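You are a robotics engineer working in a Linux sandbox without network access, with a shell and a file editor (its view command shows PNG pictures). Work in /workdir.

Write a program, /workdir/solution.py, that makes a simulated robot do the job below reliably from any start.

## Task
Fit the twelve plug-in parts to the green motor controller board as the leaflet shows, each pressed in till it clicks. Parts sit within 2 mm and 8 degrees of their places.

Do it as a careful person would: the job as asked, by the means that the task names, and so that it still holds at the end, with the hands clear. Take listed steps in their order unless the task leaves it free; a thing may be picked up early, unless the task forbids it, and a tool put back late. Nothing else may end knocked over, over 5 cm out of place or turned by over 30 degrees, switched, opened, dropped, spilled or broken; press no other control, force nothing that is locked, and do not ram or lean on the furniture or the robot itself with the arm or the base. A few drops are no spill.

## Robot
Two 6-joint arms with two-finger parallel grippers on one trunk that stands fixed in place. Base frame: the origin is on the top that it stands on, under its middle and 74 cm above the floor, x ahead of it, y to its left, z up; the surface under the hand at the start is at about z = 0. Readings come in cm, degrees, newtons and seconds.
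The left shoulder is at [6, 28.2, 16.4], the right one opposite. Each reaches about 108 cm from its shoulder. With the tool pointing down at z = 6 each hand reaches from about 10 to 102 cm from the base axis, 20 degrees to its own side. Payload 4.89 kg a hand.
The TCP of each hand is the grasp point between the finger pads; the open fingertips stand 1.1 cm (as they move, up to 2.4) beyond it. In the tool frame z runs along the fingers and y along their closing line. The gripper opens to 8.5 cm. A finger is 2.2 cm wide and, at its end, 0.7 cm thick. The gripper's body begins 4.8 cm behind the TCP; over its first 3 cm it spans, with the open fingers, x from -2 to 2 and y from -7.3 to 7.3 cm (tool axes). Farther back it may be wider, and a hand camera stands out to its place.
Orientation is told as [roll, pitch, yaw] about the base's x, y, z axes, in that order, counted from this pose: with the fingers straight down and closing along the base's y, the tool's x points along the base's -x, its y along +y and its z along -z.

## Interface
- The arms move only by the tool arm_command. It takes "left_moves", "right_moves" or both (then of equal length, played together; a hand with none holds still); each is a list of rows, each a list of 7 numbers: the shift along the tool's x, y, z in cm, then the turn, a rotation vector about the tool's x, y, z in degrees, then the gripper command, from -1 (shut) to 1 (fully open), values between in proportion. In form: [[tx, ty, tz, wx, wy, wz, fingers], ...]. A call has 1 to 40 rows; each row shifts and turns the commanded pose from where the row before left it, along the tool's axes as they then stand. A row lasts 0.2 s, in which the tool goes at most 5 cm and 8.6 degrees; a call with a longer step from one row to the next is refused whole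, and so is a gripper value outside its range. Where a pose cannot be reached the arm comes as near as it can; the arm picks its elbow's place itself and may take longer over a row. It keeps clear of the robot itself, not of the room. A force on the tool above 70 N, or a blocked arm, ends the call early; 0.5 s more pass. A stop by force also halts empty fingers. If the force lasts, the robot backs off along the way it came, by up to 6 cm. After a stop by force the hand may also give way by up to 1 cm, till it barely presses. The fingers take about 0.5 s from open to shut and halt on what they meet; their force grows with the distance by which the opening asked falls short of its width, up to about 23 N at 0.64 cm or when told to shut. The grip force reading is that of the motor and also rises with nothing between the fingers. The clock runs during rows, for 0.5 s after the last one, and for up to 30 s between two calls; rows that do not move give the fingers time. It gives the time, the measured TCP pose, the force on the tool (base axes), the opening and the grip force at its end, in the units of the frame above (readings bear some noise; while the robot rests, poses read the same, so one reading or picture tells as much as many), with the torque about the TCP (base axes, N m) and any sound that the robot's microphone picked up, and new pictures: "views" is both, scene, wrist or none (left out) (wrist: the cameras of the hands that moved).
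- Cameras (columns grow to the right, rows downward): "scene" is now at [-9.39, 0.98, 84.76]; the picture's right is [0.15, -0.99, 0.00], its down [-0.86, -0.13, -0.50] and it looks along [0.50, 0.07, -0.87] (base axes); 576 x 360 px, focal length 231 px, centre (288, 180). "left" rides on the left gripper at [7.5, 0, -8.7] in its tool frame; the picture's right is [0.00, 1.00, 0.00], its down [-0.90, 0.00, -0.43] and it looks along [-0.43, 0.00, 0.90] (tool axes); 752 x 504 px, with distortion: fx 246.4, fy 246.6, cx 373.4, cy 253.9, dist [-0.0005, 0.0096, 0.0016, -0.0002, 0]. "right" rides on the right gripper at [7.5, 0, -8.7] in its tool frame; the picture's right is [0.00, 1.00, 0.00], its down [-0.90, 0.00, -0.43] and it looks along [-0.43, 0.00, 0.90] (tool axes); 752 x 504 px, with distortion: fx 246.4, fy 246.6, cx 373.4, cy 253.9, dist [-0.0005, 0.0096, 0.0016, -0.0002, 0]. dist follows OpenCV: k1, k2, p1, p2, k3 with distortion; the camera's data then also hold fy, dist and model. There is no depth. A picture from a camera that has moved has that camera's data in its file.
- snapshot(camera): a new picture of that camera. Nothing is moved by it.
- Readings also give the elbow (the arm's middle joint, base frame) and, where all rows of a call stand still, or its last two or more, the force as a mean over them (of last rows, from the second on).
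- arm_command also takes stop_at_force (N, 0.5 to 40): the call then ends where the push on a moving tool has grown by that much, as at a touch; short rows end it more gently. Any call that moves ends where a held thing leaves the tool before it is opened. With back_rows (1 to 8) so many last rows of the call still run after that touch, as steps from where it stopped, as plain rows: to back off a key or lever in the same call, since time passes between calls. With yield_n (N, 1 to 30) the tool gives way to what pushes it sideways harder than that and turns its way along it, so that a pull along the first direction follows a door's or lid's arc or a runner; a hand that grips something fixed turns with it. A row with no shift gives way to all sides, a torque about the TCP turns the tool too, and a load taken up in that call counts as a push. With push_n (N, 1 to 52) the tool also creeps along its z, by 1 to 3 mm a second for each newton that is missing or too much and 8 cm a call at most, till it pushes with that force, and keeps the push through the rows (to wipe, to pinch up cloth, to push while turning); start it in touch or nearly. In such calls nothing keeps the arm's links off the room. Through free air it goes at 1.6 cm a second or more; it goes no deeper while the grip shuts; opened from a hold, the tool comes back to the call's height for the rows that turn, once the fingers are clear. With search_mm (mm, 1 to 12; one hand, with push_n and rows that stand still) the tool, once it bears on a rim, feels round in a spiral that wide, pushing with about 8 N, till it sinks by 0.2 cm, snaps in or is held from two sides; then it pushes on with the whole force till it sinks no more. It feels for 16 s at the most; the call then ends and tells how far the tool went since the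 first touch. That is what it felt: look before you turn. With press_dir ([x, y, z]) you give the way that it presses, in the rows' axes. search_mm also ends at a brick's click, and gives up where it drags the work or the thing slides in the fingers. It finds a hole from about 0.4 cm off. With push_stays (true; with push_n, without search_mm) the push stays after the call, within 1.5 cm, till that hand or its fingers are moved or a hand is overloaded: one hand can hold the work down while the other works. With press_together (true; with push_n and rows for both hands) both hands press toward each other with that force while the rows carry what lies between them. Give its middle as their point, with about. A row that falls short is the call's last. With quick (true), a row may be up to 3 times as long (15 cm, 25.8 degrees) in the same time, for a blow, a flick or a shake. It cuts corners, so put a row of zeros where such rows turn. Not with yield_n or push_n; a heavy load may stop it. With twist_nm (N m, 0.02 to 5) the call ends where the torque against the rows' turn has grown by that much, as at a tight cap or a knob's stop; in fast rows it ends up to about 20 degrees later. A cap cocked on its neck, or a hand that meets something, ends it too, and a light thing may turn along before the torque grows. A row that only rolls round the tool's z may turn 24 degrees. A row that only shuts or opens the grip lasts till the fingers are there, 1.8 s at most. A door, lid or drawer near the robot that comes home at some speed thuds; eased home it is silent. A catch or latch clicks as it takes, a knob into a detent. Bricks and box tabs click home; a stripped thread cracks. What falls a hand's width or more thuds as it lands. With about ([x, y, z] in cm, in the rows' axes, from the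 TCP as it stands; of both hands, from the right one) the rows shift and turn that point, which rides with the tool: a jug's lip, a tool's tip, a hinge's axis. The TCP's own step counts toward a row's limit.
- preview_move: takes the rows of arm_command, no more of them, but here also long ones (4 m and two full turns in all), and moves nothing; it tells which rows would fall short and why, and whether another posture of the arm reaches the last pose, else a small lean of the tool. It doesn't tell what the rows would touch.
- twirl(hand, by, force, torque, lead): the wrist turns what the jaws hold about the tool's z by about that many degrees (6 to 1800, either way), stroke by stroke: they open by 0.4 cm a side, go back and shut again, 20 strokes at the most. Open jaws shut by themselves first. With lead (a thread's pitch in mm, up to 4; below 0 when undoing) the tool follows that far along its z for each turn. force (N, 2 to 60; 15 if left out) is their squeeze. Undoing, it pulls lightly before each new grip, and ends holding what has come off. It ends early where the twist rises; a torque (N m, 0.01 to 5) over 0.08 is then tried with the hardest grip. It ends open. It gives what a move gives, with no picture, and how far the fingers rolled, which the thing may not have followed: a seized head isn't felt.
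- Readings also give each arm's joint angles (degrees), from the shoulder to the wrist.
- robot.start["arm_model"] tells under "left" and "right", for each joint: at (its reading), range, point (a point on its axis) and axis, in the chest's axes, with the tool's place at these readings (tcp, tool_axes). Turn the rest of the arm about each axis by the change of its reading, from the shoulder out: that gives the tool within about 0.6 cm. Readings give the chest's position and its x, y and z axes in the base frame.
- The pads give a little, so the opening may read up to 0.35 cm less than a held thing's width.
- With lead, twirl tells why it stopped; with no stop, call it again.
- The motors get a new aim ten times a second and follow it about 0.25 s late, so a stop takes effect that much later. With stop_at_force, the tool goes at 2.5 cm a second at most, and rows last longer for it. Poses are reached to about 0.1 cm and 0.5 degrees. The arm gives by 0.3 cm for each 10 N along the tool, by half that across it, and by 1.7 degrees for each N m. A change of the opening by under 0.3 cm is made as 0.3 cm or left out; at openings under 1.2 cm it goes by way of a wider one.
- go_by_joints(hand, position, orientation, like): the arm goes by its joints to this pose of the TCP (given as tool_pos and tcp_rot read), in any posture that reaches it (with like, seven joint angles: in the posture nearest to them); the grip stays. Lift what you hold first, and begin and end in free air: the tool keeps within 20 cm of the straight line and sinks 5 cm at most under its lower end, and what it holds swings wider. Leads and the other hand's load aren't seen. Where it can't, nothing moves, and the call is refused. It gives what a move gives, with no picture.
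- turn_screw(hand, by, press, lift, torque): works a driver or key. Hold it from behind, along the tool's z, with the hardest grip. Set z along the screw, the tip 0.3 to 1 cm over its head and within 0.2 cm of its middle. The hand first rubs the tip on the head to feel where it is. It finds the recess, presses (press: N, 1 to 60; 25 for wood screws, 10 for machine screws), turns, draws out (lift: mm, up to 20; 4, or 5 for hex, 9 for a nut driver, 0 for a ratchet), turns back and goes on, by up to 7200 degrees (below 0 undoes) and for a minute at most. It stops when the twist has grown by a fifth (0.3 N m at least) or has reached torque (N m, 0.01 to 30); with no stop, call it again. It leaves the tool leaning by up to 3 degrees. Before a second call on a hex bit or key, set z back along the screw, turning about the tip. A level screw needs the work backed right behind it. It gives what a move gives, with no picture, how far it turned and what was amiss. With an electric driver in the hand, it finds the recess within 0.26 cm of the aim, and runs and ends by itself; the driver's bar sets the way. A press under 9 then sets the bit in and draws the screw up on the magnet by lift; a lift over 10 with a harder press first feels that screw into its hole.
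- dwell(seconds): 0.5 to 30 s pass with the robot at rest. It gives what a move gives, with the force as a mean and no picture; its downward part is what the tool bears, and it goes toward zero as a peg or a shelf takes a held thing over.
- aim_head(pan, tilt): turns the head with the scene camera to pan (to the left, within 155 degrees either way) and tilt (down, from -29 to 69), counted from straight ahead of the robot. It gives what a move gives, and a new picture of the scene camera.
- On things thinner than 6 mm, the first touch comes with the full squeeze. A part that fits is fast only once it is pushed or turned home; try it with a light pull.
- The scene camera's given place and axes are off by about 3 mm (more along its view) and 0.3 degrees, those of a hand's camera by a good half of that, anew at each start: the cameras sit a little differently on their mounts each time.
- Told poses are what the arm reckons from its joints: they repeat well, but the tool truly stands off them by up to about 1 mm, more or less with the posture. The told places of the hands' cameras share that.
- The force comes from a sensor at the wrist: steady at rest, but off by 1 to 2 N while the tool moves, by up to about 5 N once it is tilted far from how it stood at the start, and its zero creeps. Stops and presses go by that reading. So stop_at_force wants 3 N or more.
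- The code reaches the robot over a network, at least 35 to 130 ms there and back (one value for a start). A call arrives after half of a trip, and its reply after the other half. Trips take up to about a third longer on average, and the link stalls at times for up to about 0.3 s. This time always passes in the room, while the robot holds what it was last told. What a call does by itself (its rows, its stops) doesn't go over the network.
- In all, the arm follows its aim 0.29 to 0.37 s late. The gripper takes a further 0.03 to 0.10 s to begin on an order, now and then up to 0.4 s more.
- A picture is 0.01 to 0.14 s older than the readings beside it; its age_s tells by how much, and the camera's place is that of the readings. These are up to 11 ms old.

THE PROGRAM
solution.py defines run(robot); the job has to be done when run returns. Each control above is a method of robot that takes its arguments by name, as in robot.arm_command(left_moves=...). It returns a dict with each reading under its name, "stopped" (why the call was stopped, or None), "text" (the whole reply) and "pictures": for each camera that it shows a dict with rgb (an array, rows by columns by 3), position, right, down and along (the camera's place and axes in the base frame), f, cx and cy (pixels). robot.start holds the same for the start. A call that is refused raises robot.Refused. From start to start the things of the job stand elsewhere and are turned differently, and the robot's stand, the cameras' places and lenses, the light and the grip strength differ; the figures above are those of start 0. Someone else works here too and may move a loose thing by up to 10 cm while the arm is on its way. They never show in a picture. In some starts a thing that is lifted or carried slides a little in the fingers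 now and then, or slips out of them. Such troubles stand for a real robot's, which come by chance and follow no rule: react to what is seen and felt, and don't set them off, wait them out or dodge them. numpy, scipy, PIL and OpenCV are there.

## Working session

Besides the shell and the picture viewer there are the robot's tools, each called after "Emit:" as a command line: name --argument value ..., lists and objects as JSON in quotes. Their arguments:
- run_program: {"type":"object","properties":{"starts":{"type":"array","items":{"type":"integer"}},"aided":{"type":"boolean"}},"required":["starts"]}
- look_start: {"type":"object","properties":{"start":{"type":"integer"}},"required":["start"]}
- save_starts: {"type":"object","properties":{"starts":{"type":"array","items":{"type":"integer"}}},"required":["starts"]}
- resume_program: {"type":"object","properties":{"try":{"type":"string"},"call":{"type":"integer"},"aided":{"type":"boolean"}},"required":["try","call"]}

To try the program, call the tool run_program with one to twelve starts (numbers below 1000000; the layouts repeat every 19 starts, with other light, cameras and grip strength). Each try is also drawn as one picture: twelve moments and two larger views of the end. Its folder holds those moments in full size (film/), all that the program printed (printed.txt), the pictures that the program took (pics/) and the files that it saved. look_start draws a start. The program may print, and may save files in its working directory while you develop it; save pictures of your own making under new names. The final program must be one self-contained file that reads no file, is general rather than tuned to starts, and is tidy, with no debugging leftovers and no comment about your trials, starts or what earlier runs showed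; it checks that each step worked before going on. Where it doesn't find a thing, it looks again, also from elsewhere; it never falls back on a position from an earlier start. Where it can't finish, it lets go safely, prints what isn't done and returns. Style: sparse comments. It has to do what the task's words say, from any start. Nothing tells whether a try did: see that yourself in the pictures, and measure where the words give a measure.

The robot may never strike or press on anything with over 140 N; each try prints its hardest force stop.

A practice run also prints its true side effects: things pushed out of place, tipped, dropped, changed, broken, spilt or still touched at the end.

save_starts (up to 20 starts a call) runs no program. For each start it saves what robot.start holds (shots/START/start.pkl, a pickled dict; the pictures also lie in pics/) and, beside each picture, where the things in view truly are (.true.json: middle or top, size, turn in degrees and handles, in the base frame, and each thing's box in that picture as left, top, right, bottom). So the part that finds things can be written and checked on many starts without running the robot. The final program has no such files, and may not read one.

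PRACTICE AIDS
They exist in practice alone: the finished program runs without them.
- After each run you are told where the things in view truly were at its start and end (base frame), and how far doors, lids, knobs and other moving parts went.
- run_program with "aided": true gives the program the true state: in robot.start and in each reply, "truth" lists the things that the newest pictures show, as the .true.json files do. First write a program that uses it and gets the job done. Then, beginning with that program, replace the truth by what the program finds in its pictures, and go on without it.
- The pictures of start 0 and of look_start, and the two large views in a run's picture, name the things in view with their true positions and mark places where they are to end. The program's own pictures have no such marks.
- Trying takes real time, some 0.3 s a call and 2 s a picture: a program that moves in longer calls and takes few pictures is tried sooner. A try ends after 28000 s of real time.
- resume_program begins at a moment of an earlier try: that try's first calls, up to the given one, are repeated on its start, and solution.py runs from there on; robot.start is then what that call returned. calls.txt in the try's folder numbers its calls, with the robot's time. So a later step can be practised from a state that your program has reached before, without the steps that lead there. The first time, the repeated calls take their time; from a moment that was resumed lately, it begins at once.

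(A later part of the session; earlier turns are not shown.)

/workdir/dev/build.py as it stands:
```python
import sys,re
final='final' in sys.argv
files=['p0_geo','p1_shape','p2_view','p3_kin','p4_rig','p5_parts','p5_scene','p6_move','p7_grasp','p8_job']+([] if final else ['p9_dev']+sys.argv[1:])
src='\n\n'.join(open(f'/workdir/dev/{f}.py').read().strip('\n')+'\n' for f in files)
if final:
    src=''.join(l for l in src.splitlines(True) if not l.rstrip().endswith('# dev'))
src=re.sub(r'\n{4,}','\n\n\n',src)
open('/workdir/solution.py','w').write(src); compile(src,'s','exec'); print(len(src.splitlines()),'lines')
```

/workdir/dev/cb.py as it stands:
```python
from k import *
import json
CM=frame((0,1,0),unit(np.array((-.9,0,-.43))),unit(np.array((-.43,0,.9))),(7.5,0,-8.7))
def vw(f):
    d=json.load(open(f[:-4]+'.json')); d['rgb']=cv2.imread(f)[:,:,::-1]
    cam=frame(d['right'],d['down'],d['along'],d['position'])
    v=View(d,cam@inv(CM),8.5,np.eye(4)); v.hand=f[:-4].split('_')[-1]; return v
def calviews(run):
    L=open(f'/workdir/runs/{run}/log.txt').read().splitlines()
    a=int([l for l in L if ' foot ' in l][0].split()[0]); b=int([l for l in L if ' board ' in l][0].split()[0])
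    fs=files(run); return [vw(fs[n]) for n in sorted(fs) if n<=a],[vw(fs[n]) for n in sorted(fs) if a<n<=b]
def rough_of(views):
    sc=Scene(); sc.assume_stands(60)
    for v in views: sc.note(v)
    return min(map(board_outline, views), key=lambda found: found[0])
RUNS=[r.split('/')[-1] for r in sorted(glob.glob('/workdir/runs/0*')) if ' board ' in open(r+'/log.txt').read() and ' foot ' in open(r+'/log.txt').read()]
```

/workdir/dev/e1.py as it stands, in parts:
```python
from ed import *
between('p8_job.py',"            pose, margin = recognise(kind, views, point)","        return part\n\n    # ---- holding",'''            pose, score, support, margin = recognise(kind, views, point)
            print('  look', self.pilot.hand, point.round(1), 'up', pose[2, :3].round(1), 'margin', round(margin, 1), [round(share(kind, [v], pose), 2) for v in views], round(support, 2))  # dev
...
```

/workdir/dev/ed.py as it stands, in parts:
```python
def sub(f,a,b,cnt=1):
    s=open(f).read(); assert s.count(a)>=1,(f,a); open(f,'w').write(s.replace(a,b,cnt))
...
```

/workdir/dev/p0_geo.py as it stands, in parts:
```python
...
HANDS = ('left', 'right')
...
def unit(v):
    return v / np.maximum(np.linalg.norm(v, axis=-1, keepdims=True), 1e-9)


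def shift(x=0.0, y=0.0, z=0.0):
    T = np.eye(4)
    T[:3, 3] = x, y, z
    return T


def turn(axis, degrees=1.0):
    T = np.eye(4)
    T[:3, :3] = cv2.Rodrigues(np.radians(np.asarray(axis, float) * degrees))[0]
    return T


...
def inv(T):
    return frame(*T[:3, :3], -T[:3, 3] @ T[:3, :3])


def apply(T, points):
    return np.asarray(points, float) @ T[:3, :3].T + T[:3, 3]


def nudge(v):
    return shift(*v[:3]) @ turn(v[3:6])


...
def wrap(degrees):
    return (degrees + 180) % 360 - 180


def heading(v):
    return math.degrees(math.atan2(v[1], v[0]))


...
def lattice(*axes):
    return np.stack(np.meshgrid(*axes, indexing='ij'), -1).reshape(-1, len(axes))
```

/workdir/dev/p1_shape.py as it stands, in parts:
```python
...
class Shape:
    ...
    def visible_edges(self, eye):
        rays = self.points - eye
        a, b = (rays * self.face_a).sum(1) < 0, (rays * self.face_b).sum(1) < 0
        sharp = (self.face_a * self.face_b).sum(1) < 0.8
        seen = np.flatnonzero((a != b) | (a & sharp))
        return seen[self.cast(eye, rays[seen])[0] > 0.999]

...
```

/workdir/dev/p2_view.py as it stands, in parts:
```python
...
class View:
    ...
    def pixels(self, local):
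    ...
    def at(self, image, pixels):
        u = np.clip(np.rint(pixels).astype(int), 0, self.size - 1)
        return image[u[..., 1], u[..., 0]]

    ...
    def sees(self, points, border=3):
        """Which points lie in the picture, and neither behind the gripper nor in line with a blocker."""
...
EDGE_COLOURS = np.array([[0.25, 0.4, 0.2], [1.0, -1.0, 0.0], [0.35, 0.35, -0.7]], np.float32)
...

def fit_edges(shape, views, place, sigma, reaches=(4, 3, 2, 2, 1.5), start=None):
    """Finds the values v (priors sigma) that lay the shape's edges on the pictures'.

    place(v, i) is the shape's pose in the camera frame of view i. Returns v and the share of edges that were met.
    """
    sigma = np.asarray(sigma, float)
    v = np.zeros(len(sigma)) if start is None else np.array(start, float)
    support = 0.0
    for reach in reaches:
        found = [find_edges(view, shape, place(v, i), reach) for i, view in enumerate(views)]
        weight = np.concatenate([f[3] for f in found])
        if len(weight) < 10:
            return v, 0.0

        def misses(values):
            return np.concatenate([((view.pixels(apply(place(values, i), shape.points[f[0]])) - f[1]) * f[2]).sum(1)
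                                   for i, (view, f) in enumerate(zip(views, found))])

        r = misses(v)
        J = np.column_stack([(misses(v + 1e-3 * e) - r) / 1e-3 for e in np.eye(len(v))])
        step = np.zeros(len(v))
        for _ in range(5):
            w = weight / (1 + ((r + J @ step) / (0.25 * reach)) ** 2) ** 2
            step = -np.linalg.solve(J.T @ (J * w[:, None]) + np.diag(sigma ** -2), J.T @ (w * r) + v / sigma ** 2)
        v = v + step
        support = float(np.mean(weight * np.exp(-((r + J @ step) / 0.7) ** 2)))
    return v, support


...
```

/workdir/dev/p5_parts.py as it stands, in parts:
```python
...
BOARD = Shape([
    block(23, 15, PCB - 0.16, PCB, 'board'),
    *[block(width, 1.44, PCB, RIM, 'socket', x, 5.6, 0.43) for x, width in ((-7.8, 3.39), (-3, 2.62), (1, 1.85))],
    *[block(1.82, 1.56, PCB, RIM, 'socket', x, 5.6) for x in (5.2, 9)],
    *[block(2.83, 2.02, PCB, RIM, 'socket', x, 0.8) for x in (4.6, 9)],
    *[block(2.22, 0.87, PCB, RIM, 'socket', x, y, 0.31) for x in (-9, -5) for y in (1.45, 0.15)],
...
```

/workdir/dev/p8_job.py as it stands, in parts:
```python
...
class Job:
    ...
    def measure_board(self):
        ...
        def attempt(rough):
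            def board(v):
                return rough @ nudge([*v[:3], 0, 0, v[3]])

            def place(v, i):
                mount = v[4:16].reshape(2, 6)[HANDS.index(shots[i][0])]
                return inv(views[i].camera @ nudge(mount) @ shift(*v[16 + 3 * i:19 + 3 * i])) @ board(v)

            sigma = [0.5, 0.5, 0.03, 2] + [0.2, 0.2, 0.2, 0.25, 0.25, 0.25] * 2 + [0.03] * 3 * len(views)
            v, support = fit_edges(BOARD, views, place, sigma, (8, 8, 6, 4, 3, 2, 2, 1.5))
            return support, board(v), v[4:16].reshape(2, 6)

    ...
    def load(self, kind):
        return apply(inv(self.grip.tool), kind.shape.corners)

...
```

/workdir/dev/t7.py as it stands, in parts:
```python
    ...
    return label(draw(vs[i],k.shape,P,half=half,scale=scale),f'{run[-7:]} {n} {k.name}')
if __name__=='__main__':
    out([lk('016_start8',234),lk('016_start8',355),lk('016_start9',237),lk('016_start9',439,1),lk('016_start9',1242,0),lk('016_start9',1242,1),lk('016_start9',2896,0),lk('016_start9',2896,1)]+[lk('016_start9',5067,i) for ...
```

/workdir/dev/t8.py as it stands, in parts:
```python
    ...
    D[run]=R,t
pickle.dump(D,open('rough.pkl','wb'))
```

```bash
cd /workdir/dev; cat > t12.py <<'E'
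from cb import *
import time,sys
D=pickle.load(open('rough.pkl','rb'))
def attempt(views,rough,reaches=(8, 8, 6, 4, 3, 2, 2, 1.5),s0=0.5):
    def board(v): return rough @ nudge([*v[:3], 0, 0, v[3]])
    def place(v, i):
        mount = v[4:16].reshape(2, 6)[HANDS.index(views[i].hand)]
        return inv(views[i].camera @ nudge(mount) @ shift(*v[16 + 3 * i:19 + 3 * i])) @ board(v)
    sigma = [s0, s0, 0.03, 2] + [0.2, 0.2, 0.2, 0.25, 0.25, 0.25] * 2 + [0.03] * 3 * len(views)
    v, support = fit_edges(BOARD, views, place, sigma, reaches)
    return support, board(v), v[4:16].reshape(2, 6)
if __name__=='__main__':
  for run in sys.argv[1:]:
    a,b=calviews(run); R,t=D[run]
    if abs(wrap(heading(R[:3,0])+90))>90: R=R@turn(Z,180)
    for d in [(0,0),(.4,0),(-.4,0),(0,.4),(0,-.4),'true']:
        t0=time.time()
        r=shift(*d)@R if d!='true' else shift(*t)@turn(Z,-90)
        s,B,m=attempt(b,r)
        print(run,d,len(b),round(s,3),(B[:3,3]-t).round(2),round(heading(B[:3,0]),2),m.round(2).tolist(),round(time.time()-t0,1))
E
python t12.py 021_start32 021_start1008 021_start1007 021_start35 021_start36 019_start20
```

```text
021_start32 (0, 0) 10 0.296 [-0.41 -0.08 -0.  ] -89.93 [[-0.04, -0.04, -0.26, -0.05, 0.36, 0.09], [0.0, -0.03, 0.1, -0.13, 0.02, 0.02]] 1.8
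021_start32 (0.4, 0) 10 0.444 [-0.09 -0.04 -0.  ] -89.98 [[0.22, 0.14, -0.18, -0.03, 0.13, 0.08], [-0.01, 0.23, 0.28, -0.19, 0.12, 0.06]] 1.6
021_start32 (-0.4, 0) 10 0.189 [-0.9  -0.06 -0.  ] -89.84 [[0.09, 0.21, -0.18, 0.2, 0.2, 0.01], [0.04, -0.04, 0.06, 0.4, 0.05, -0.09]] 1.8
021_start32 (0, 0.4) 10 0.295 [-0.42  0.01 -0.  ] -89.9 [[-0.04, -0.04, -0.28, -0.05, 0.43, 0.07], [0.03, -0.12, 0.09, -0.22, 0.18, 0.04]] 1.5
021_start32 (0, -0.4) 10 0.281 [-0.49 -0.38 -0.  ] -90.11 [[-0.13, -0.16, -0.32, -0.01, 0.04, 0.15], [-0.08, -0.14, 0.1, -0.16, -0.22, 0.17]] 1.7
021_start32 true 10 0.444 [-0.09 -0.04 -0.  ] -89.98 [[0.22, 0.14, -0.18, -0.03, 0.13, 0.08], [-0.01, 0.23, 0.28, -0.19, 0.12, 0.06]] 1.5
021_start1008 (0, 0) 10 0.339 [ 0.01  0.08 -0.01] -90.0 [[0.13, 0.07, -0.55, -0.13, -0.25, 0.07], [0.03, 0.03, 0.23, 0.07, -0.02, 0.25]] 1.7
021_start1008 (0.4, 0) 10 0.123 [ 0.59  0.32 -0.01] -90.04 [[0.33, -0.03, -0.14, -0.28, -0.44, -0.52], [-0.2, 0.05, -0.31, 0.14, -0.06, 0.3]] 1.9
021_start1008 (-0.4, 0) 10 0.386 [-0.03  0.06 -0.01] -89.87 [[0.11, 0.06, -0.56, -0.13, -0.2, -0.06], [0.17, 0.05, 0.25, 0.13, -0.05, 0.1]] 2.5
021_start1008 (0, 0.4) 10 0.187 [ 0.06  0.8  -0.  ] -89.77 [[-0.0, 0.07, -0.4, -0.17, 0.06, -0.05], [0.02, -0.02, 0.24, 0.01, -0.02, -0.01]] 1.5
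021_start1008 (0, -0.4) 10 0.393 [-0.02  0.03 -0.01] -89.85 [[0.1, 0.07, -0.56, -0.09, -0.19, -0.07], [0.18, 0.06, 0.25, 0.15, 0.0, 0.09]] 1.9
021_start1008 true 10 0.418 [-0.04  0.03 -0.01] -89.81 [[0.1, 0.07, -0.56, -0.1, -0.17, -0.1], [0.24, 0.05, 0.25, 0.13, -0.05, 0.04]] 1.7
021_start1007 (0, 0) 10 0.394 [ 0.09 -0.01  0.  ] -90.11 [[0.01, -0.12, -0.16, 0.1, 0.03, -0.12], [0.21, 0.0, 0.14, 0.09, -0.17, 0.04]] 1.5
021_start1007 (0.4, 0) 10 0.394 [ 0.09 -0.01  0.  ] -90.11 [[0.01, -0.12, -0.16, 0.1, 0.03, -0.12], [0.21, 0.01, 0.14, 0.09, -0.17, 0.04]] 1.8
021_start1007 (-0.4, 0) 10 0.219 [-0.31 -0.04 -0.  ] -90.17 [[0.12, 0.13, 0.01, 0.11, -0.09, -0.13], [-0.05, -0.02, -0.07, 0.64, 0.09, 0.21]] 1.5
021_start1007 (0, 0.4) 10 0.394 [ 0.09 -0.01  0.  ] -90.11 [[0.01, -0.12, -0.16, 0.1, 0.03, -0.12], [0.21, 0.01, 0.14, 0.09, -0.17, 0.04]] 1.6
021_start1007 (0, -0.4) 10 0.345 [ 0.1  -0.11  0.  ] -90.11 [[0.02, -0.09, -0.16, 0.17, -0.05, -0.13], [0.17, 0.04, 0.16, 0.09, -0.3, -0.01]] 1.5
021_start1007 true 10 0.394 [ 0.09 -0.01  0.  ] -90.1 [[0.01, -0.12, -0.16, 0.1, 0.03, -0.12], [0.21, 0.01, 0.14, 0.09, -0.17, 0.04]] 1.8
021_start35 (0, 0) 10 0.454 [-0.07  0.22 -0.01] -90.08 [[-0.08, 0.18, -0.21, 0.11, 0.11, 0.01], [0.03, 0.02, -0.05, -0.04, -0.03, 0.05]] 1.7
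021_start35 (0.4, 0) 10 0.455 [-0.06  0.2  -0.01] -90.09 [[-0.09, 0.19, -0.2, 0.11, 0.1, 0.01], [0.04, 0.03, -0.05, -0.04, -0.02, 0.06]] 1.7
021_start35 (-0.4, 0) 10 0.277 [-0.46  0.45  0.  ] -89.78 [[0.13, -0.07, -0.38, 0.17, 0.19, -0.28], [-0.03, -0.53, 0.22, -0.91, -0.43, 0.17]] 1.5
021_start35 (0, 0.4) 10 0.331 [-0.06  0.92 -0.01] -90.03 [[-0.14, 0.18, -0.2, 0.12, 0.2, -0.02], [0.08, 0.1, -0.03, 0.08, -0.03, 0.0]] 1.9
021_start35 (0, -0.4) 10 0.548 [-0.06  0.1  -0.01] -90.1 [[-0.13, 0.24, -0.19, 0.15, 0.07, 0.02], [0.13, 0.07, -0.04, -0.0, -0.03, 0.07]] 1.7
021_start35 true 10 0.548 [-0.06  0.1  -0.01] -90.1 [[-0.13, 0.24, -0.19, 0.15, 0.07, 0.02], [0.13, 0.07, -0.04, -0.0, -0.03, 0.07]] 1.5
021_start36 (0, 0) 9 0.499 [ 0.14 -0.05  0.  ] -90.15 [[0.06, -0.0, -0.17, 0.08, -0.08, 0.06], [-0.04, -0.04, 0.33, 0.09, 0.15, 0.05]] 1.5
021_start36 (0.4, 0) 9 0.499 [ 0.14 -0.05  0.  ] -90.15 [[0.06, -0.0, -0.17, 0.08, -0.09, 0.06], [-0.04, -0.04, 0.33, 0.09, 0.15, 0.05]] 1.5
021_start36 (-0.4, 0) 9 0.367 [-0.08 -0.06  0.  ] -90.07 [[0.19, -0.09, -0.22, 0.11, -0.17, -0.03], [-0.01, -0.17, 0.25, 0.14, 0.01, 0.03]] 1.3
021_start36 (0, 0.4) 9 0.499 [ 0.14 -0.05  0.  ] -90.15 [[0.06, -0.0, -0.17, 0.08, -0.09, 0.06], [-0.04, -0.04, 0.33, 0.09, 0.15, 0.05]] 1.4
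021_start36 (0, -0.4) 9 0.488 [ 0.15 -0.07  0.  ] -90.2 [[0.06, 0.02, -0.16, 0.09, -0.11, 0.1], [-0.04, -0.0, 0.34, 0.16, 0.11, 0.11]] 1.3
021_start36 true 9 0.499 [ 0.14 -0.05  0.  ] -90.15 [[0.06, -0.0, -0.17, 0.08, -0.08, 0.06], [-0.04, -0.04, 0.33, 0.09, 0.15, 0.05]] 1.3
019_start20 (0, 0) 10 0.426 [-0.02  0.04  0.  ] -90.1 [[-0.15, 0.07, -0.01, 0.02, 0.09, 0.12], [-0.1, -0.05, 0.24, 0.04, -0.01, -0.08]] 1.7
019_start20 (0.4, 0) 10 0.426 [-0.02  0.04  0.  ] -90.1 [[-0.15, 0.07, -0.01, 0.02, 0.09, 0.12], [-0.1, -0.05, 0.24, 0.04, -0.01, -0.08]] 1.7
019_start20 (-0.4, 0) 10 0.348 [-0.12  0.05  0.01] -89.93 [[-0.01, -0.01, -0.04, -0.02, -0.08, -0.08], [-0.02, -0.1, 0.23, -0.02, -0.03, -0.25]] 1.5
019_start20 (0, 0.4) 10 0.353 [-0.02  0.16  0.  ] -90.33 [[-0.08, 0.05, -0.01, -0.02, 0.03, 0.33], [-0.13, -0.06, 0.23, 0.09, 0.17, 0.22]] 1.7
019_start20 (0, -0.4) 10 0.426 [-0.02  0.04  0.  ] -90.1 [[-0.15, 0.07, -0.01, 0.02, 0.09, 0.12], [-0.1, -0.05, 0.24, 0.04, -0.01, -0.08]] 1.9
019_start20 true 10 0.426 [-0.02  0.04  0.  ] -90.1 [[-0.15, 0.07, -0.01, 0.02, 0.09, 0.12], [-0.1, -0.05, 0.24, 0.04, -0.01, -0.08]] 1.7
```

```bash
cd /workdir/dev; cat p1_shape.py; grep -n "BOARD = " -B32 -A6 p5_parts.py
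```

```text
# ---------------------------------------------------------------- solid models


def block(width, depth, low, high, paint, x=0.0, y=0.0, cut=0.0):
    """An upright prism; cut takes off its two rear corners."""
    w, d = width / 2, depth / 2
    rear = [(w, d - cut), (w - cut, d), (cut - w, d), (-w, d - cut)] if cut else [(w, d), (-w, d)]
    return np.array([(-w, -d), (w, -d)] + rear) + (x, y), low, high, paint


def disc(diameter, low, high, paint, x=0.0, y=0.0, sides=8):
    a = np.arange(sides) * 2 * np.pi / sides
    return np.column_stack([np.cos(a), np.sin(a)]) * diameter / 2 + (x, y), low, high, paint


class Shape:
    """A union of convex prisms with points along their edges."""

    def __init__(self, solids, spacing=0.12):
        self.solids = solids
        self.planes, corners, edges = [], [], []
        for outline, low, high, _ in solids:
            a = np.column_stack([outline, np.zeros(len(outline))])
            b = np.roll(a, -1, 0)
            normals = np.cross(unit(b - a), Z)
            self.planes.append((np.vstack([normals, Z, -Z]), np.r_[(normals * a).sum(1), high, -low]))
            corners += [a + low * Z, a + high * Z]
            for p, q, n, before in zip(a, b, normals, np.roll(normals, 1, 0)):
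                for start, end, m in ((p + high * Z, q + high * Z, Z), (p + low * Z, q + low * Z, -Z),
                                      (p + low * Z, p + high * Z, before)):
                    count = round(np.linalg.norm(end - start) / spacing)
                    edges += [np.r_[start + (end - start) * (i + 0.5) / count, unit(end - start), n, m]
                              for i in range(count)]
        self.points, self.tangents, self.face_a, self.face_b = np.hsplit(np.reshape(edges, (-1, 12)), 4)
        self.corners = np.vstack(corners)
        self.low, self.high = self.corners.min(0), self.corners.max(0)
        self.size, self.middle = self.high - self.low, (self.high + self.low) / 2

    def cast(self, origin, rays):
        """For each ray, how far along it the first solid lies, and which (-1 for none)."""
        depth, which = np.full(len(rays), np.inf), np.full(len(rays), -1)
        for index, (normals, offsets) in enumerate(self.planes):
            slope = normals @ rays.T + 1e-12
            t = (offsets - normals @ origin)[:, None] / slope
            enter = np.where(slope < 0, t, 0).max(0)
            hit = (enter < np.where(slope > 0, t, np.inf).min(0)) & (enter < depth)
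            depth[hit], which[hit] = enter[hit], index
        return depth, which

    def visible_edges(self, eye):
        rays = self.points - eye
        a, b = (rays * self.face_a).sum(1) < 0, (rays * self.face_b).sum(1) < 0
        sharp = (self.face_a * self.face_b).sum(1) < 0.8
        seen = np.flatnonzero((a != b) | (a & sharp))
        return seen[self.cast(eye, rays[seen])[0] > 0.999]

    def box(self, pose, pad=0.0):
        return pose @ shift(*self.middle), self.size / 2 + pad


def strikes(boxes, origin, rays, reach=np.inf):
    """Which rays meet any of the boxes, each given as (pose, half sizes), within reach times their length."""
    hit = np.zeros(len(rays), bool)
    for pose, half in boxes:
        start, slope = apply(inv(pose), origin)[:, None], pose[:3, :3].T @ rays.T + 1e-12
        a, b = (-half[:, None] - start) / slope, (half[:, None] - start) / slope
        hit |= np.maximum(np.minimum(a, b).max(0), 0) < np.minimum(np.maximum(a, b).min(0), reach)
    return hit


def finger_reach(opening):
    """How far the fingertips stand beyond the TCP."""
    return math.sqrt(32.5 - (opening / 2 - 0.6) ** 2) - 3.28


def gripper_outline(opening):
    tip = finger_reach(opening)
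    return Shape([block(4.4, 30, -7.5, -5.0, 'hand')] + [solid for side in (-1, 1) for solid in (
        block(2.25, 0.75, tip - 3.8, tip + 0.05, 'hand', y=side * (opening / 2 + 0.43)),
        block(1.6, 1.2, tip - 4.5, tip - 0.4, 'hand', y=side * (opening / 2 + 1.0)),
        block(4.4, 14, -7.5, tip - 4.5, 'hand', y=side * (opening / 2 + 7.0)))], spacing=3)
1-
2-# ---------------------------------------------------------------- the board and its parts
3-
4-PCB, RIM, SEAT, PLUG = 2.19, 2.98, 2.4, 0.66
5:BOARD = Shape([
6-    block(23, 15, PCB - 0.16, PCB, 'board'),
7-    *[block(width, 1.44, PCB, RIM, 'socket', x, 5.6, 0.43) for x, width in ((-7.8, 3.39), (-3, 2.62), (1, 1.85))],
8-    *[block(1.82, 1.56, PCB, RIM, 'socket', x, 5.6) for x in (5.2, 9)],
9-    *[block(2.83, 2.02, PCB, RIM, 'socket', x, 0.8) for x in (4.6, 9)],
10-    *[block(2.22, 0.87, PCB, RIM, 'socket', x, y, 0.31) for x in (-9, -5) for y in (1.45, 0.15)],
11-    block(0.74, 4.43, PCB, RIM, 'socket', -1.34, 0.6), block(0.74, 3.63, PCB, RIM, 'socket', 0.46, 1.0),
```

```bash
cd /workdir/dev; cat > t13.py <<'E'
from cb import *
import time,sys
D=pickle.load(open('rough.pkl','rb'))
def best_shift(shape, view, pose):
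    """The shift of the camera that lays most of the shape's edges on edges of the picture."""
    local = inv(view.camera) @ pose
    index = shape.visible_edges(inv(local)[:3, 3])[::3]
    index = index[view.sees(apply(pose, shape.points[index]), 15)]
    points = apply(local, shape.points[index])
    across = unit(view.pixels(apply(local, shape.points[index] + 0.01 * shape.tangents[index])) - view.pixels(points))[:, ::-1] * (1, -1)
    colours = cv2.GaussianBlur(view.rgb, (0, 0), 0.8) @ EDGE_COLOURS.T
    slopes = np.stack(np.gradient(colours, axis=(1, 0)), 2)
    def score(offset):
        strength = ((view.at(slopes, view.pixels(points - offset)) * across[..., None]).sum(1) ** 2).sum(1)
        return np.mean(strength / (strength + 7 ** 2))
    steps=np.arange(-1,1.01,0.1)
    L=lattice(steps, steps, steps[3:-3:2])
    S=np.array([score(o) for o in L]); return L[S.argmax()],S.max(),len(index)
def attempt(views,rough,reaches=(8, 8, 6, 4, 3, 2, 2, 1.5),s0=0.5,search=True):
    def board(v): return rough @ nudge([*v[:3], 0, 0, v[3]])
    def place(v, i):
        mount = v[4:16].reshape(2, 6)[HANDS.index(views[i].hand)]
        return inv(views[i].camera @ nudge(mount) @ shift(*v[16 + 3 * i:19 + 3 * i])) @ board(v)
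    sigma = [s0, s0, 0.03, 2] + [0.2, 0.2, 0.2, 0.25, 0.25, 0.25] * 2 + [0.03] * 3 * len(views)
    st=None
    if search:
        o=[best_shift(BOARD,v,rough) for v in views]
        if V: print([(a.round(1).tolist(),round(b,2),c) for a,b,c in o])
        st=np.r_[np.zeros(16),np.ravel([a[0] for a in o])]
    v, support = fit_edges(BOARD, views, place, sigma, reaches,st)
    return support, board(v), v[4:16].reshape(2, 6)
V=0
if __name__=='__main__':
  V=1
  for run in sys.argv[1:]:
    a,b=calviews(run); R,t=D[run]
    if abs(wrap(heading(R[:3,0])+90))>90: R=R@turn(Z,180)
    for d in [(0,0),(-.4,.4)]:
        t0=time.time()
        r=shift(*d)@R if d!='true' else shift(*t)@turn(Z,-90)
        s,B,m=attempt(b,r,(4,4,3,3,2,2,1.5))
        print(run,d,len(b),round(s,3),(B[:3,3]-t).round(2),round(heading(B[:3,0]),2),m.round(2).tolist(),round(time.time()-t0,1))
E
python t13.py 021_start32 021_start1008 021_start1007 021_start35 021_start36 019_start20
```

```text
[([-0.0, -0.1, -0.1], np.float64(0.57), 540), ([0.6, 0.3, 0.3], np.float64(0.5), 486), ([-0.5, 0.4, 0.3], np.float64(0.5), 476), ([-0.0, -0.2, 0.1], np.float64(0.47), 469), ([0.3, 0.7, 0.5], np.float64(0.51), 510), ([0.1, -0.2, -0.5], np.float64(0.68), 548), ([0.8, -0.0, -0.3], np.float64(0.62), 490), ([-0.2, 0.3, -0.1], np.float64(0.67), 475), ([0.1, -0.3, -0.5], np.float64(0.59), 478), ([0.7, 0.4, -0.1], np.float64(0.61), 509)]
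021_start32 (0, 0) 10 0.444 [-0.09 -0.04 -0.  ] -89.98 [[0.22, 0.14, -0.18, -0.03, 0.13, 0.08], [-0.01, 0.23, 0.28, -0.19, 0.12, 0.06]] 5.6
[([0.4, -0.5, -0.1], np.float64(0.56), 503), ([0.9, 0.6, 0.5], np.float64(0.5), 493), ([-0.9, -0.0, 0.1], np.float64(0.49), 482), ([0.4, -0.5, -0.1], np.float64(0.45), 478), ([0.4, 1.0, 0.7], np.float64(0.38), 518), ([0.5, -0.6, -0.7], np.float64(0.66), 503), ([1.0, 0.4, -0.1], np.float64(0.47), 487), ([-0.6, -0.1, -0.3], np.float64(0.64), 481), ([0.5, -0.6, -0.5], np.float64(0.59), 476), ([0.5, 0.9, 0.3], np.float64(0.63), 518)]
021_start32 (-0.4, 0.4) 10 0.444 [-0.09 -0.04 -0.  ] -89.98 [[0.22, 0.14, -0.18, -0.03, 0.13, 0.08], [-0.01, 0.23, 0.28, -0.19, 0.12, 0.06]] 5.9
[([0.7, 0.4, 0.3], np.float64(0.56), 547), ([-0.2, 0.4, 0.5], np.float64(0.5), 491), ([0.6, -0.5, 0.1], np.float64(0.48), 475), ([0.7, 0.4, 0.5], np.float64(0.48), 477), ([-0.4, -0.1, 0.1], np.float64(0.46), 510), ([0.4, 0.5, -0.5], np.float64(0.59), 548), ([-0.3, 0.5, -0.5], np.float64(0.51), 491), ([0.4, -0.2, -0.7], np.float64(0.51), 473), ([0.4, 0.4, -0.3], np.float64(0.52), 478), ([-0.4, 0.1, -0.7], np.float64(0.53), 510)]
021_start1008 (0, 0) 10 0.418 [-0.04  0.03 -0.01] -89.81 [[0.1, 0.07, -0.56, -0.1, -0.17, -0.1], [0.24, 0.05, 0.25, 0.13, -0.05, 0.04]] 6.2
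[([1.0, -0.0, 0.3], np.float64(0.5), 505), ([0.2, 0.8, 0.5], np.float64(0.49), 492), ([0.2, -0.8, -0.1], np.float64(0.5), 481), ([1.0, -0.0, 0.3], np.float64(0.44), 477), ([-0.5, 0.4, 0.3], np.float64(0.45), 517), ([0.8, 0.1, -0.7], np.float64(0.57), 504), ([0.1, 0.8, -0.3], np.float64(0.51), 492), ([-0.0, -0.6, -0.7], np.float64(0.45), 481), ([0.8, -0.0, -0.5], np.float64(0.51), 474), ([-0.6, 0.5, -0.3], np.float64(0.53), 514)]
021_start1008 (-0.4, 0.4) 10 0.418 [-0.04  0.03 -0.01] -89.82 [[0.1, 0.06, -0.56, -0.11, -0.17, -0.1], [0.24, 0.05, 0.25, 0.13, -0.05, 0.04]] 5.9
[([-0.1, -0.1, 0.1], np.float64(0.58), 513), ([0.3, -0.3, 0.1], np.float64(0.5), 491), ([-0.0, 0.2, 0.3], np.float64(0.55), 476), ([-0.1, -0.1, 0.1], np.float64(0.49), 482), ([0.5, -0.0, 0.1], np.float64(0.52), 511), ([-0.1, -0.3, -0.3], np.float64(0.55), 501), ([0.1, -0.3, -0.1], np.float64(0.52), 491), ([-0.2, -0.1, -0.1], np.float64(0.51), 476), ([-0.1, -0.3, -0.1], np.float64(0.51), 481), ([0.2, -0.1, -0.1], np.float64(0.52), 510)]
021_start1007 (0, 0) 10 0.394 [ 0.09 -0.01  0.  ] -90.11 [[0.01, -0.12, -0.16, 0.1, 0.03, -0.12], [0.21, 0.01, 0.14, 0.09, -0.17, 0.04]] 6.0
[([0.3, -0.5, -0.1], np.float64(0.58), 506), ([0.7, 0.1, 0.3], np.float64(0.49), 492), ([-0.4, -0.1, 0.1], np.float64(0.55), 482), ([0.3, -0.5, -0.1], np.float64(0.5), 476), ([0.4, 0.5, 0.3], np.float64(0.51), 516), ([0.3, -0.6, -0.5], np.float64(0.55), 507), ([0.5, 0.1, 0.1], np.float64(0.52), 493), ([-0.6, -0.4, -0.3], np.float64(0.51), 481), ([0.3, -0.6, -0.3], np.float64(0.51), 479), ([-0.0, 0.4, 0.1], np.float64(0.53), 519)]
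021_start1007 (-0.4, 0.4) 10 0.394 [ 0.09 -0.01  0.  ] -90.11 [[0.01, -0.12, -0.16, 0.1, 0.03, -0.12], [0.21, 0.0, 0.14, 0.09, -0.17, 0.04]] 6.0
[([0.6, -0.0, -0.1], np.float64(0.54), 548), ([0.2, 0.5, 0.1], np.float64(0.49), 490), ([-0.0, -0.3, -0.3], np.float64(0.46), 475), ([0.6, -0.0, -0.1], np.float64(0.49), 478), ([-0.2, 0.4, 0.1], np.float64(0.47), 511), ([0.3, 0.1, -0.3], np.float64(0.63), 512), ([0.1, 0.6, -0.1], np.float64(0.55), 490), ([-0.3, -0.1, -0.3], np.float64(0.57), 478), ([0.3, 0.1, -0.3], np.float64(0.57), 478), ([-0.3, 0.5, -0.1], np.float64(0.6), 511)]
021_start35 (0, 0) 10 0.548 [-0.06  0.1  -0.01] -90.1 [[-0.13, 0.24, -0.19, 0.15, 0.07, 0.02], [0.13, 0.07, -0.04, -0.0, -0.03, 0.07]] 5.4
[([1.0, -0.4, -0.3], np.float64(0.53), 503), ([0.6, 0.9, 0.3], np.float64(0.49), 493), ([-0.4, -0.7, -0.5], np.float64(0.45), 482), ([1.0, -0.4, -0.3], np.float64(0.48), 477), ([-0.4, 0.9, 0.3], np.float64(0.49), 518), ([0.7, -0.3, -0.5], np.float64(0.64), 504), ([0.5, 0.9, 0.1], np.float64(0.55), 492), ([-0.7, -0.5, -0.5], np.float64(0.57), 483), ([0.7, -0.3, -0.5], np.float64(0.59), 474), ([-0.5, 1.0, 0.1], np.float64(0.59), 515)]
021_start35 (-0.4, 0.4) 10 0.548 [-0.06  0.1  -0.01] -90.1 [[-0.13, 0.24, -0.19, 0.15, 0.07, 0.02], [0.13, 0.07, -0.04, -0.0, -0.03, 0.07]] 6.1
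[([-0.1, -0.2, 0.3], np.float64(0.57), 510), ([0.1, -0.2, 0.3], np.float64(0.56), 491), ([-0.1, 0.1, 0.3], np.float64(0.56), 477), ([-0.1, -0.1, 0.3], np.float64(0.56), 484), ([0.2, -0.0, 0.3], np.float64(0.56), 511), ([-0.1, -0.1, -0.3], np.float64(0.66), 549), ([0.1, -0.1, -0.3], np.float64(0.56), 491), ([-0.1, -0.0, -0.1], np.float64(0.59), 477), ([-0.1, -0.1, -0.1], np.float64(0.59), 479)]
021_start36 (0, 0) 9 0.499 [ 0.14 -0.05  0.  ] -90.15 [[0.06, -0.0, -0.17, 0.08, -0.08, 0.06], [-0.04, -0.04, 0.33, 0.09, 0.15, 0.05]] 5.3
[([0.3, -0.5, 0.1], np.float64(0.58), 506), ([0.5, 0.2, 0.5], np.float64(0.54), 492), ([-0.5, -0.3, 0.3], np.float64(0.57), 482), ([0.3, -0.5, 0.1], np.float64(0.57), 480), ([-0.0, 0.5, 0.5], np.float64(0.55), 519), ([0.3, -0.4, -0.5], np.float64(0.65), 504), ([0.5, 0.3, -0.1], np.float64(0.56), 492), ([-0.5, -0.3, -0.3], np.float64(0.59), 483), ([0.3, -0.4, -0.3], np.float64(0.59), 480)]
021_start36 (-0.4, 0.4) 9 0.499 [ 0.14 -0.05  0.  ] -90.15 [[0.06, -0.0, -0.17, 0.08, -0.08, 0.06], [-0.04, -0.04, 0.33, 0.09, 0.15, 0.05]] 5.0
[([0.1, -0.0, 0.3], np.float64(0.56), 551), ([-0.2, 0.1, 0.3], np.float64(0.47), 492), ([-0.1, -0.3, 0.1], np.float64(0.49), 474), ([0.1, -0.0, 0.3], np.float64(0.47), 478), ([-0.3, -0.1, 0.3], np.float64(0.49), 510), ([-0.0, 0.1, -0.1], np.float64(0.49), 510), ([-0.1, 0.1, 0.1], np.float64(0.47), 490), ([-0.2, -0.0, 0.1], np.float64(0.47), 478), ([-0.0, -0.0, -0.1], np.float64(0.49), 479), ([-0.1, 0.2, -0.1], np.float64(0.51), 511)]
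019_start20 (0, 0) 10 0.426 [-0.02  0.04  0.  ] -90.1 [[-0.15, 0.07, -0.01, 0.02, 0.09, 0.12], [-0.1, -0.05, 0.24, 0.04, -0.01, -0.08]] 5.9
[([0.5, -0.4, 0.1], np.float64(0.54), 506), ([0.2, 0.5, 0.5], np.float64(0.46), 492), ([-0.5, -0.6, -0.1], np.float64(0.48), 481), ([0.5, -0.4, 0.1], np.float64(0.49), 477), ([-0.5, 0.5, 0.5], np.float64(0.48), 517), ([0.4, -0.3, -0.3], np.float64(0.48), 503), ([0.3, 0.5, 0.1], np.float64(0.45), 492), ([-0.6, -0.3, -0.1], np.float64(0.46), 483), ([0.4, -0.3, -0.1], np.float64(0.5), 475), ([-0.3, 0.7, 0.3], np.float64(0.52), 516)]
019_start20 (-0.4, 0.4) 10 0.426 [-0.02  0.04  0.  ] -90.1 [[-0.15, 0.07, -0.01, 0.02, 0.09, 0.12], [-0.1, -0.05, 0.24, 0.04, -0.01, -0.08]] 5.9
```

```bash
cd /workdir/dev; cat ed.py; python - <<'E'
from ed import *
sub('p2_view.py', '''def fit_edges(shape, views, place, sigma,''', '''def camera_slip(shape, view, pose):
    """The shift of the camera, by up to a centimetre or so, that lays most of the shape's edges on the picture's."""
    local = inv(view.camera) @ pose
    index = shape.visible_edges(inv(local)[:3, 3])[::3]
    index = index[view.sees(apply(pose, shape.points[index]), 15)]
    points, tangents = apply(local, shape.points[index]), shape.tangents[index] @ local[:3, :3].T
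    across = unit(view.pixels(points + 0.01 * tangents) - view.pixels(points))[:, ::-1] * (1, -1)
    slopes = np.stack(np.gradient(cv2.GaussianBlur(view.rgb, (0, 0), 0.8) @ EDGE_COLOURS.T, axis=(1, 0)), 2)

    def met(offset):
        strength = ((view.at(slopes, view.pixels(points - offset)) * across[..., None]).sum(1) ** 2).sum(1)
        return np.sum(strength / (strength + 7 ** 2))

    steps = np.arange(-12, 13) / 10
    return max(lattice(steps, steps, steps[4:-4:2]), key=met)


def fit_edges(shape, views, place, sigma,''')
sub('p8_job.py', '''            v, support = fit_edges(BOARD, views, place, sigma, (8, 8, 6, 4, 3, 2, 2, 1.5))
''', '''            start = np.concatenate([np.zeros(16)] + [camera_slip(BOARD, view, rough) for view in views])
            v, support = fit_edges(BOARD, views, place, sigma, (4, 4, 3, 3, 2, 2, 1.5), start)
''')
E
python build.py
cat > t14.py <<'E'
from cb import *
import time,sys
D=pickle.load(open('rough.pkl','rb'))
def attempt(views,rough):
    def board(v): return rough @ nudge([*v[:3], 0, 0, v[3]])
    def place(v, i):
        mount = v[4:16].reshape(2, 6)[HANDS.index(views[i].hand)]
        return inv(views[i].camera @ nudge(mount) @ shift(*v[16 + 3 * i:19 + 3 * i])) @ board(v)
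    sigma = [.5, .5, 0.03, 2] + [0.2, 0.2, 0.2, 0.25, 0.25, 0.25] * 2 + [0.03] * 3 * len(views)
    start = np.concatenate([np.zeros(16)] + [camera_slip(BOARD, view, rough) for view in views])
    v, support = fit_edges(BOARD, views, place, sigma, (4, 4, 3, 3, 2, 2, 1.5), start)
    return support, board(v), v[4:16].reshape(2, 6)
for run in RUNS:
    a,b=calviews(run); R,t=D[run]
    if abs(wrap(heading(R[:3,0])+90))>90: R=R@turn(Z,180)
    l=[x for x in open(f'/workdir/runs/{run}/log.txt') if ' board ' in x][0]
    t0=time.time(); s,B,m=attempt(b,R); s2=attempt(b,R@turn(Z,180))[0]
    print(run,l.split()[3],'->',round(s,2),'flip',round(s2,2),(B[:3,3]-t).round(2),round(heading(B[:3,0]),2),round(time.time()-t0,1),flush=True)
E
timeout 570 python t14.py
```

```text
def sub(f,a,b,cnt=1):
    s=open(f).read(); assert s.count(a)>=1,(f,a); open(f,'w').write(s.replace(a,b,cnt))
def between(f,a,b,new):
    s=open(f).read(); i=s.index(a); j=s.index(b,i) if b else len(s); open(f,'w').write(s[:i]+new+s[j:])
2020 lines
017_start11 0.52 -> 0.52 flip 0.24 [ 0.05 -0.04  0.01] -90.04 20.1
017_start13 0.5 -> 0.52 flip 0.27 [-0.07 -0.01  0.01] -90.15 16.8
017_start9 0.56 -> 0.56 flip 0.25 [-0.05  0.02  0.  ] -90.1 15.2
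019_start17 0.46 -> 0.48 flip 0.24 [-0.03 -0.02  0.  ] -89.85 13.8
019_start18 0.53 -> 0.55 flip 0.26 [-0.05 -0.03 -0.  ] -89.87 14.9
019_start19 0.52 -> 0.55 flip 0.27 [-0.07 -0.02  0.  ] -89.97 17.3
019_start20 0.43 -> 0.43 flip 0.22 [-0.02  0.04  0.  ] -90.1 17.0
019_start21 0.45 -> 0.46 flip 0.25 [-0.02 -0.01 -0.01] -90.05 15.3
019_start22 0.47 -> 0.5 flip 0.26 [ 0.02 -0.05 -0.01] -89.99 15.3
019_start23 0.54 -> 0.54 flip 0.27 [ 0.08 -0.06 -0.01] -90.09 17.2
019_start24 0.44 -> 0.54 flip 0.28 [ 0.06 -0.03  0.  ] -89.94 17.4
020_start23 0.54 -> 0.54 flip 0.27 [ 0.07 -0.05 -0.01] -90.08 18.4
020_start25 0.51 -> 0.54 flip 0.26 [ 0.08 -0.02  0.01] -90.14 19.6
020_start26 0.53 -> 0.53 flip 0.24 [ 0.04 -0.05 -0.  ] -90.05 16.2
020_start27 0.47 -> 0.55 flip 0.26 [ 0.01  0.06 -0.  ] -89.81 18.5
020_start28 0.55 -> 0.55 flip 0.27 [ 0.02 -0.01  0.01] -90.11 18.3
020_start29 0.53 -> 0.53 flip 0.24 [-0.01 -0.09  0.01] -90.03 19.0
020_start30 0.45 -> 0.45 flip 0.26 [-0.09  0.03 -0.  ] -90.2 19.3
020_start31 0.48 -> 0.48 flip 0.25 [-0.03 -0.06  0.  ] -89.91 18.5
021_start1007 0.39 -> 0.39 flip 0.23 [ 0.09 -0.01  0.  ] -90.11 18.1
021_start1008 0.34 -> 0.42 flip 0.22 [-0.04  0.03 -0.01] -89.81 18.5
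021_start1009 0.53 -> 0.55 flip 0.28 [-0.02 -0.03 -0.  ] -90.04 16.0
021_start1010 0.47 -> 0.47 flip 0.27 [-0.04 -0.11  0.  ] -90.06 15.1
021_start1011 0.55 -> 0.55 flip 0.28 [0.   0.02 0.01] -90.11 17.0
021_start1012 0.51 -> 0.51 flip 0.25 [-0.08  0.02  0.  ] -89.81 16.1
021_start32 0.3 -> 0.44 flip 0.24 [-0.09 -0.04 -0.  ] -89.98 16.9
021_start33 0.51 -> 0.51 flip 0.27 [ 0.03 -0.04  0.  ] -90.04 17.1
021_start34 0.53 -> 0.53 flip 0.26 [-0.03  0.07  0.  ] -90.11 16.9
021_start35 0.45 -> 0.55 flip 0.27 [-0.06  0.1  -0.01] -90.1 18.2
021_start36 0.5 -> 0.5 flip 0.25 [ 0.14 -0.05  0.  ] -90.15 16.3
021_start37 0.56 -> 0.59 flip 0.28 [-0.04 -0.05  0.01] -90.05 16.5
```

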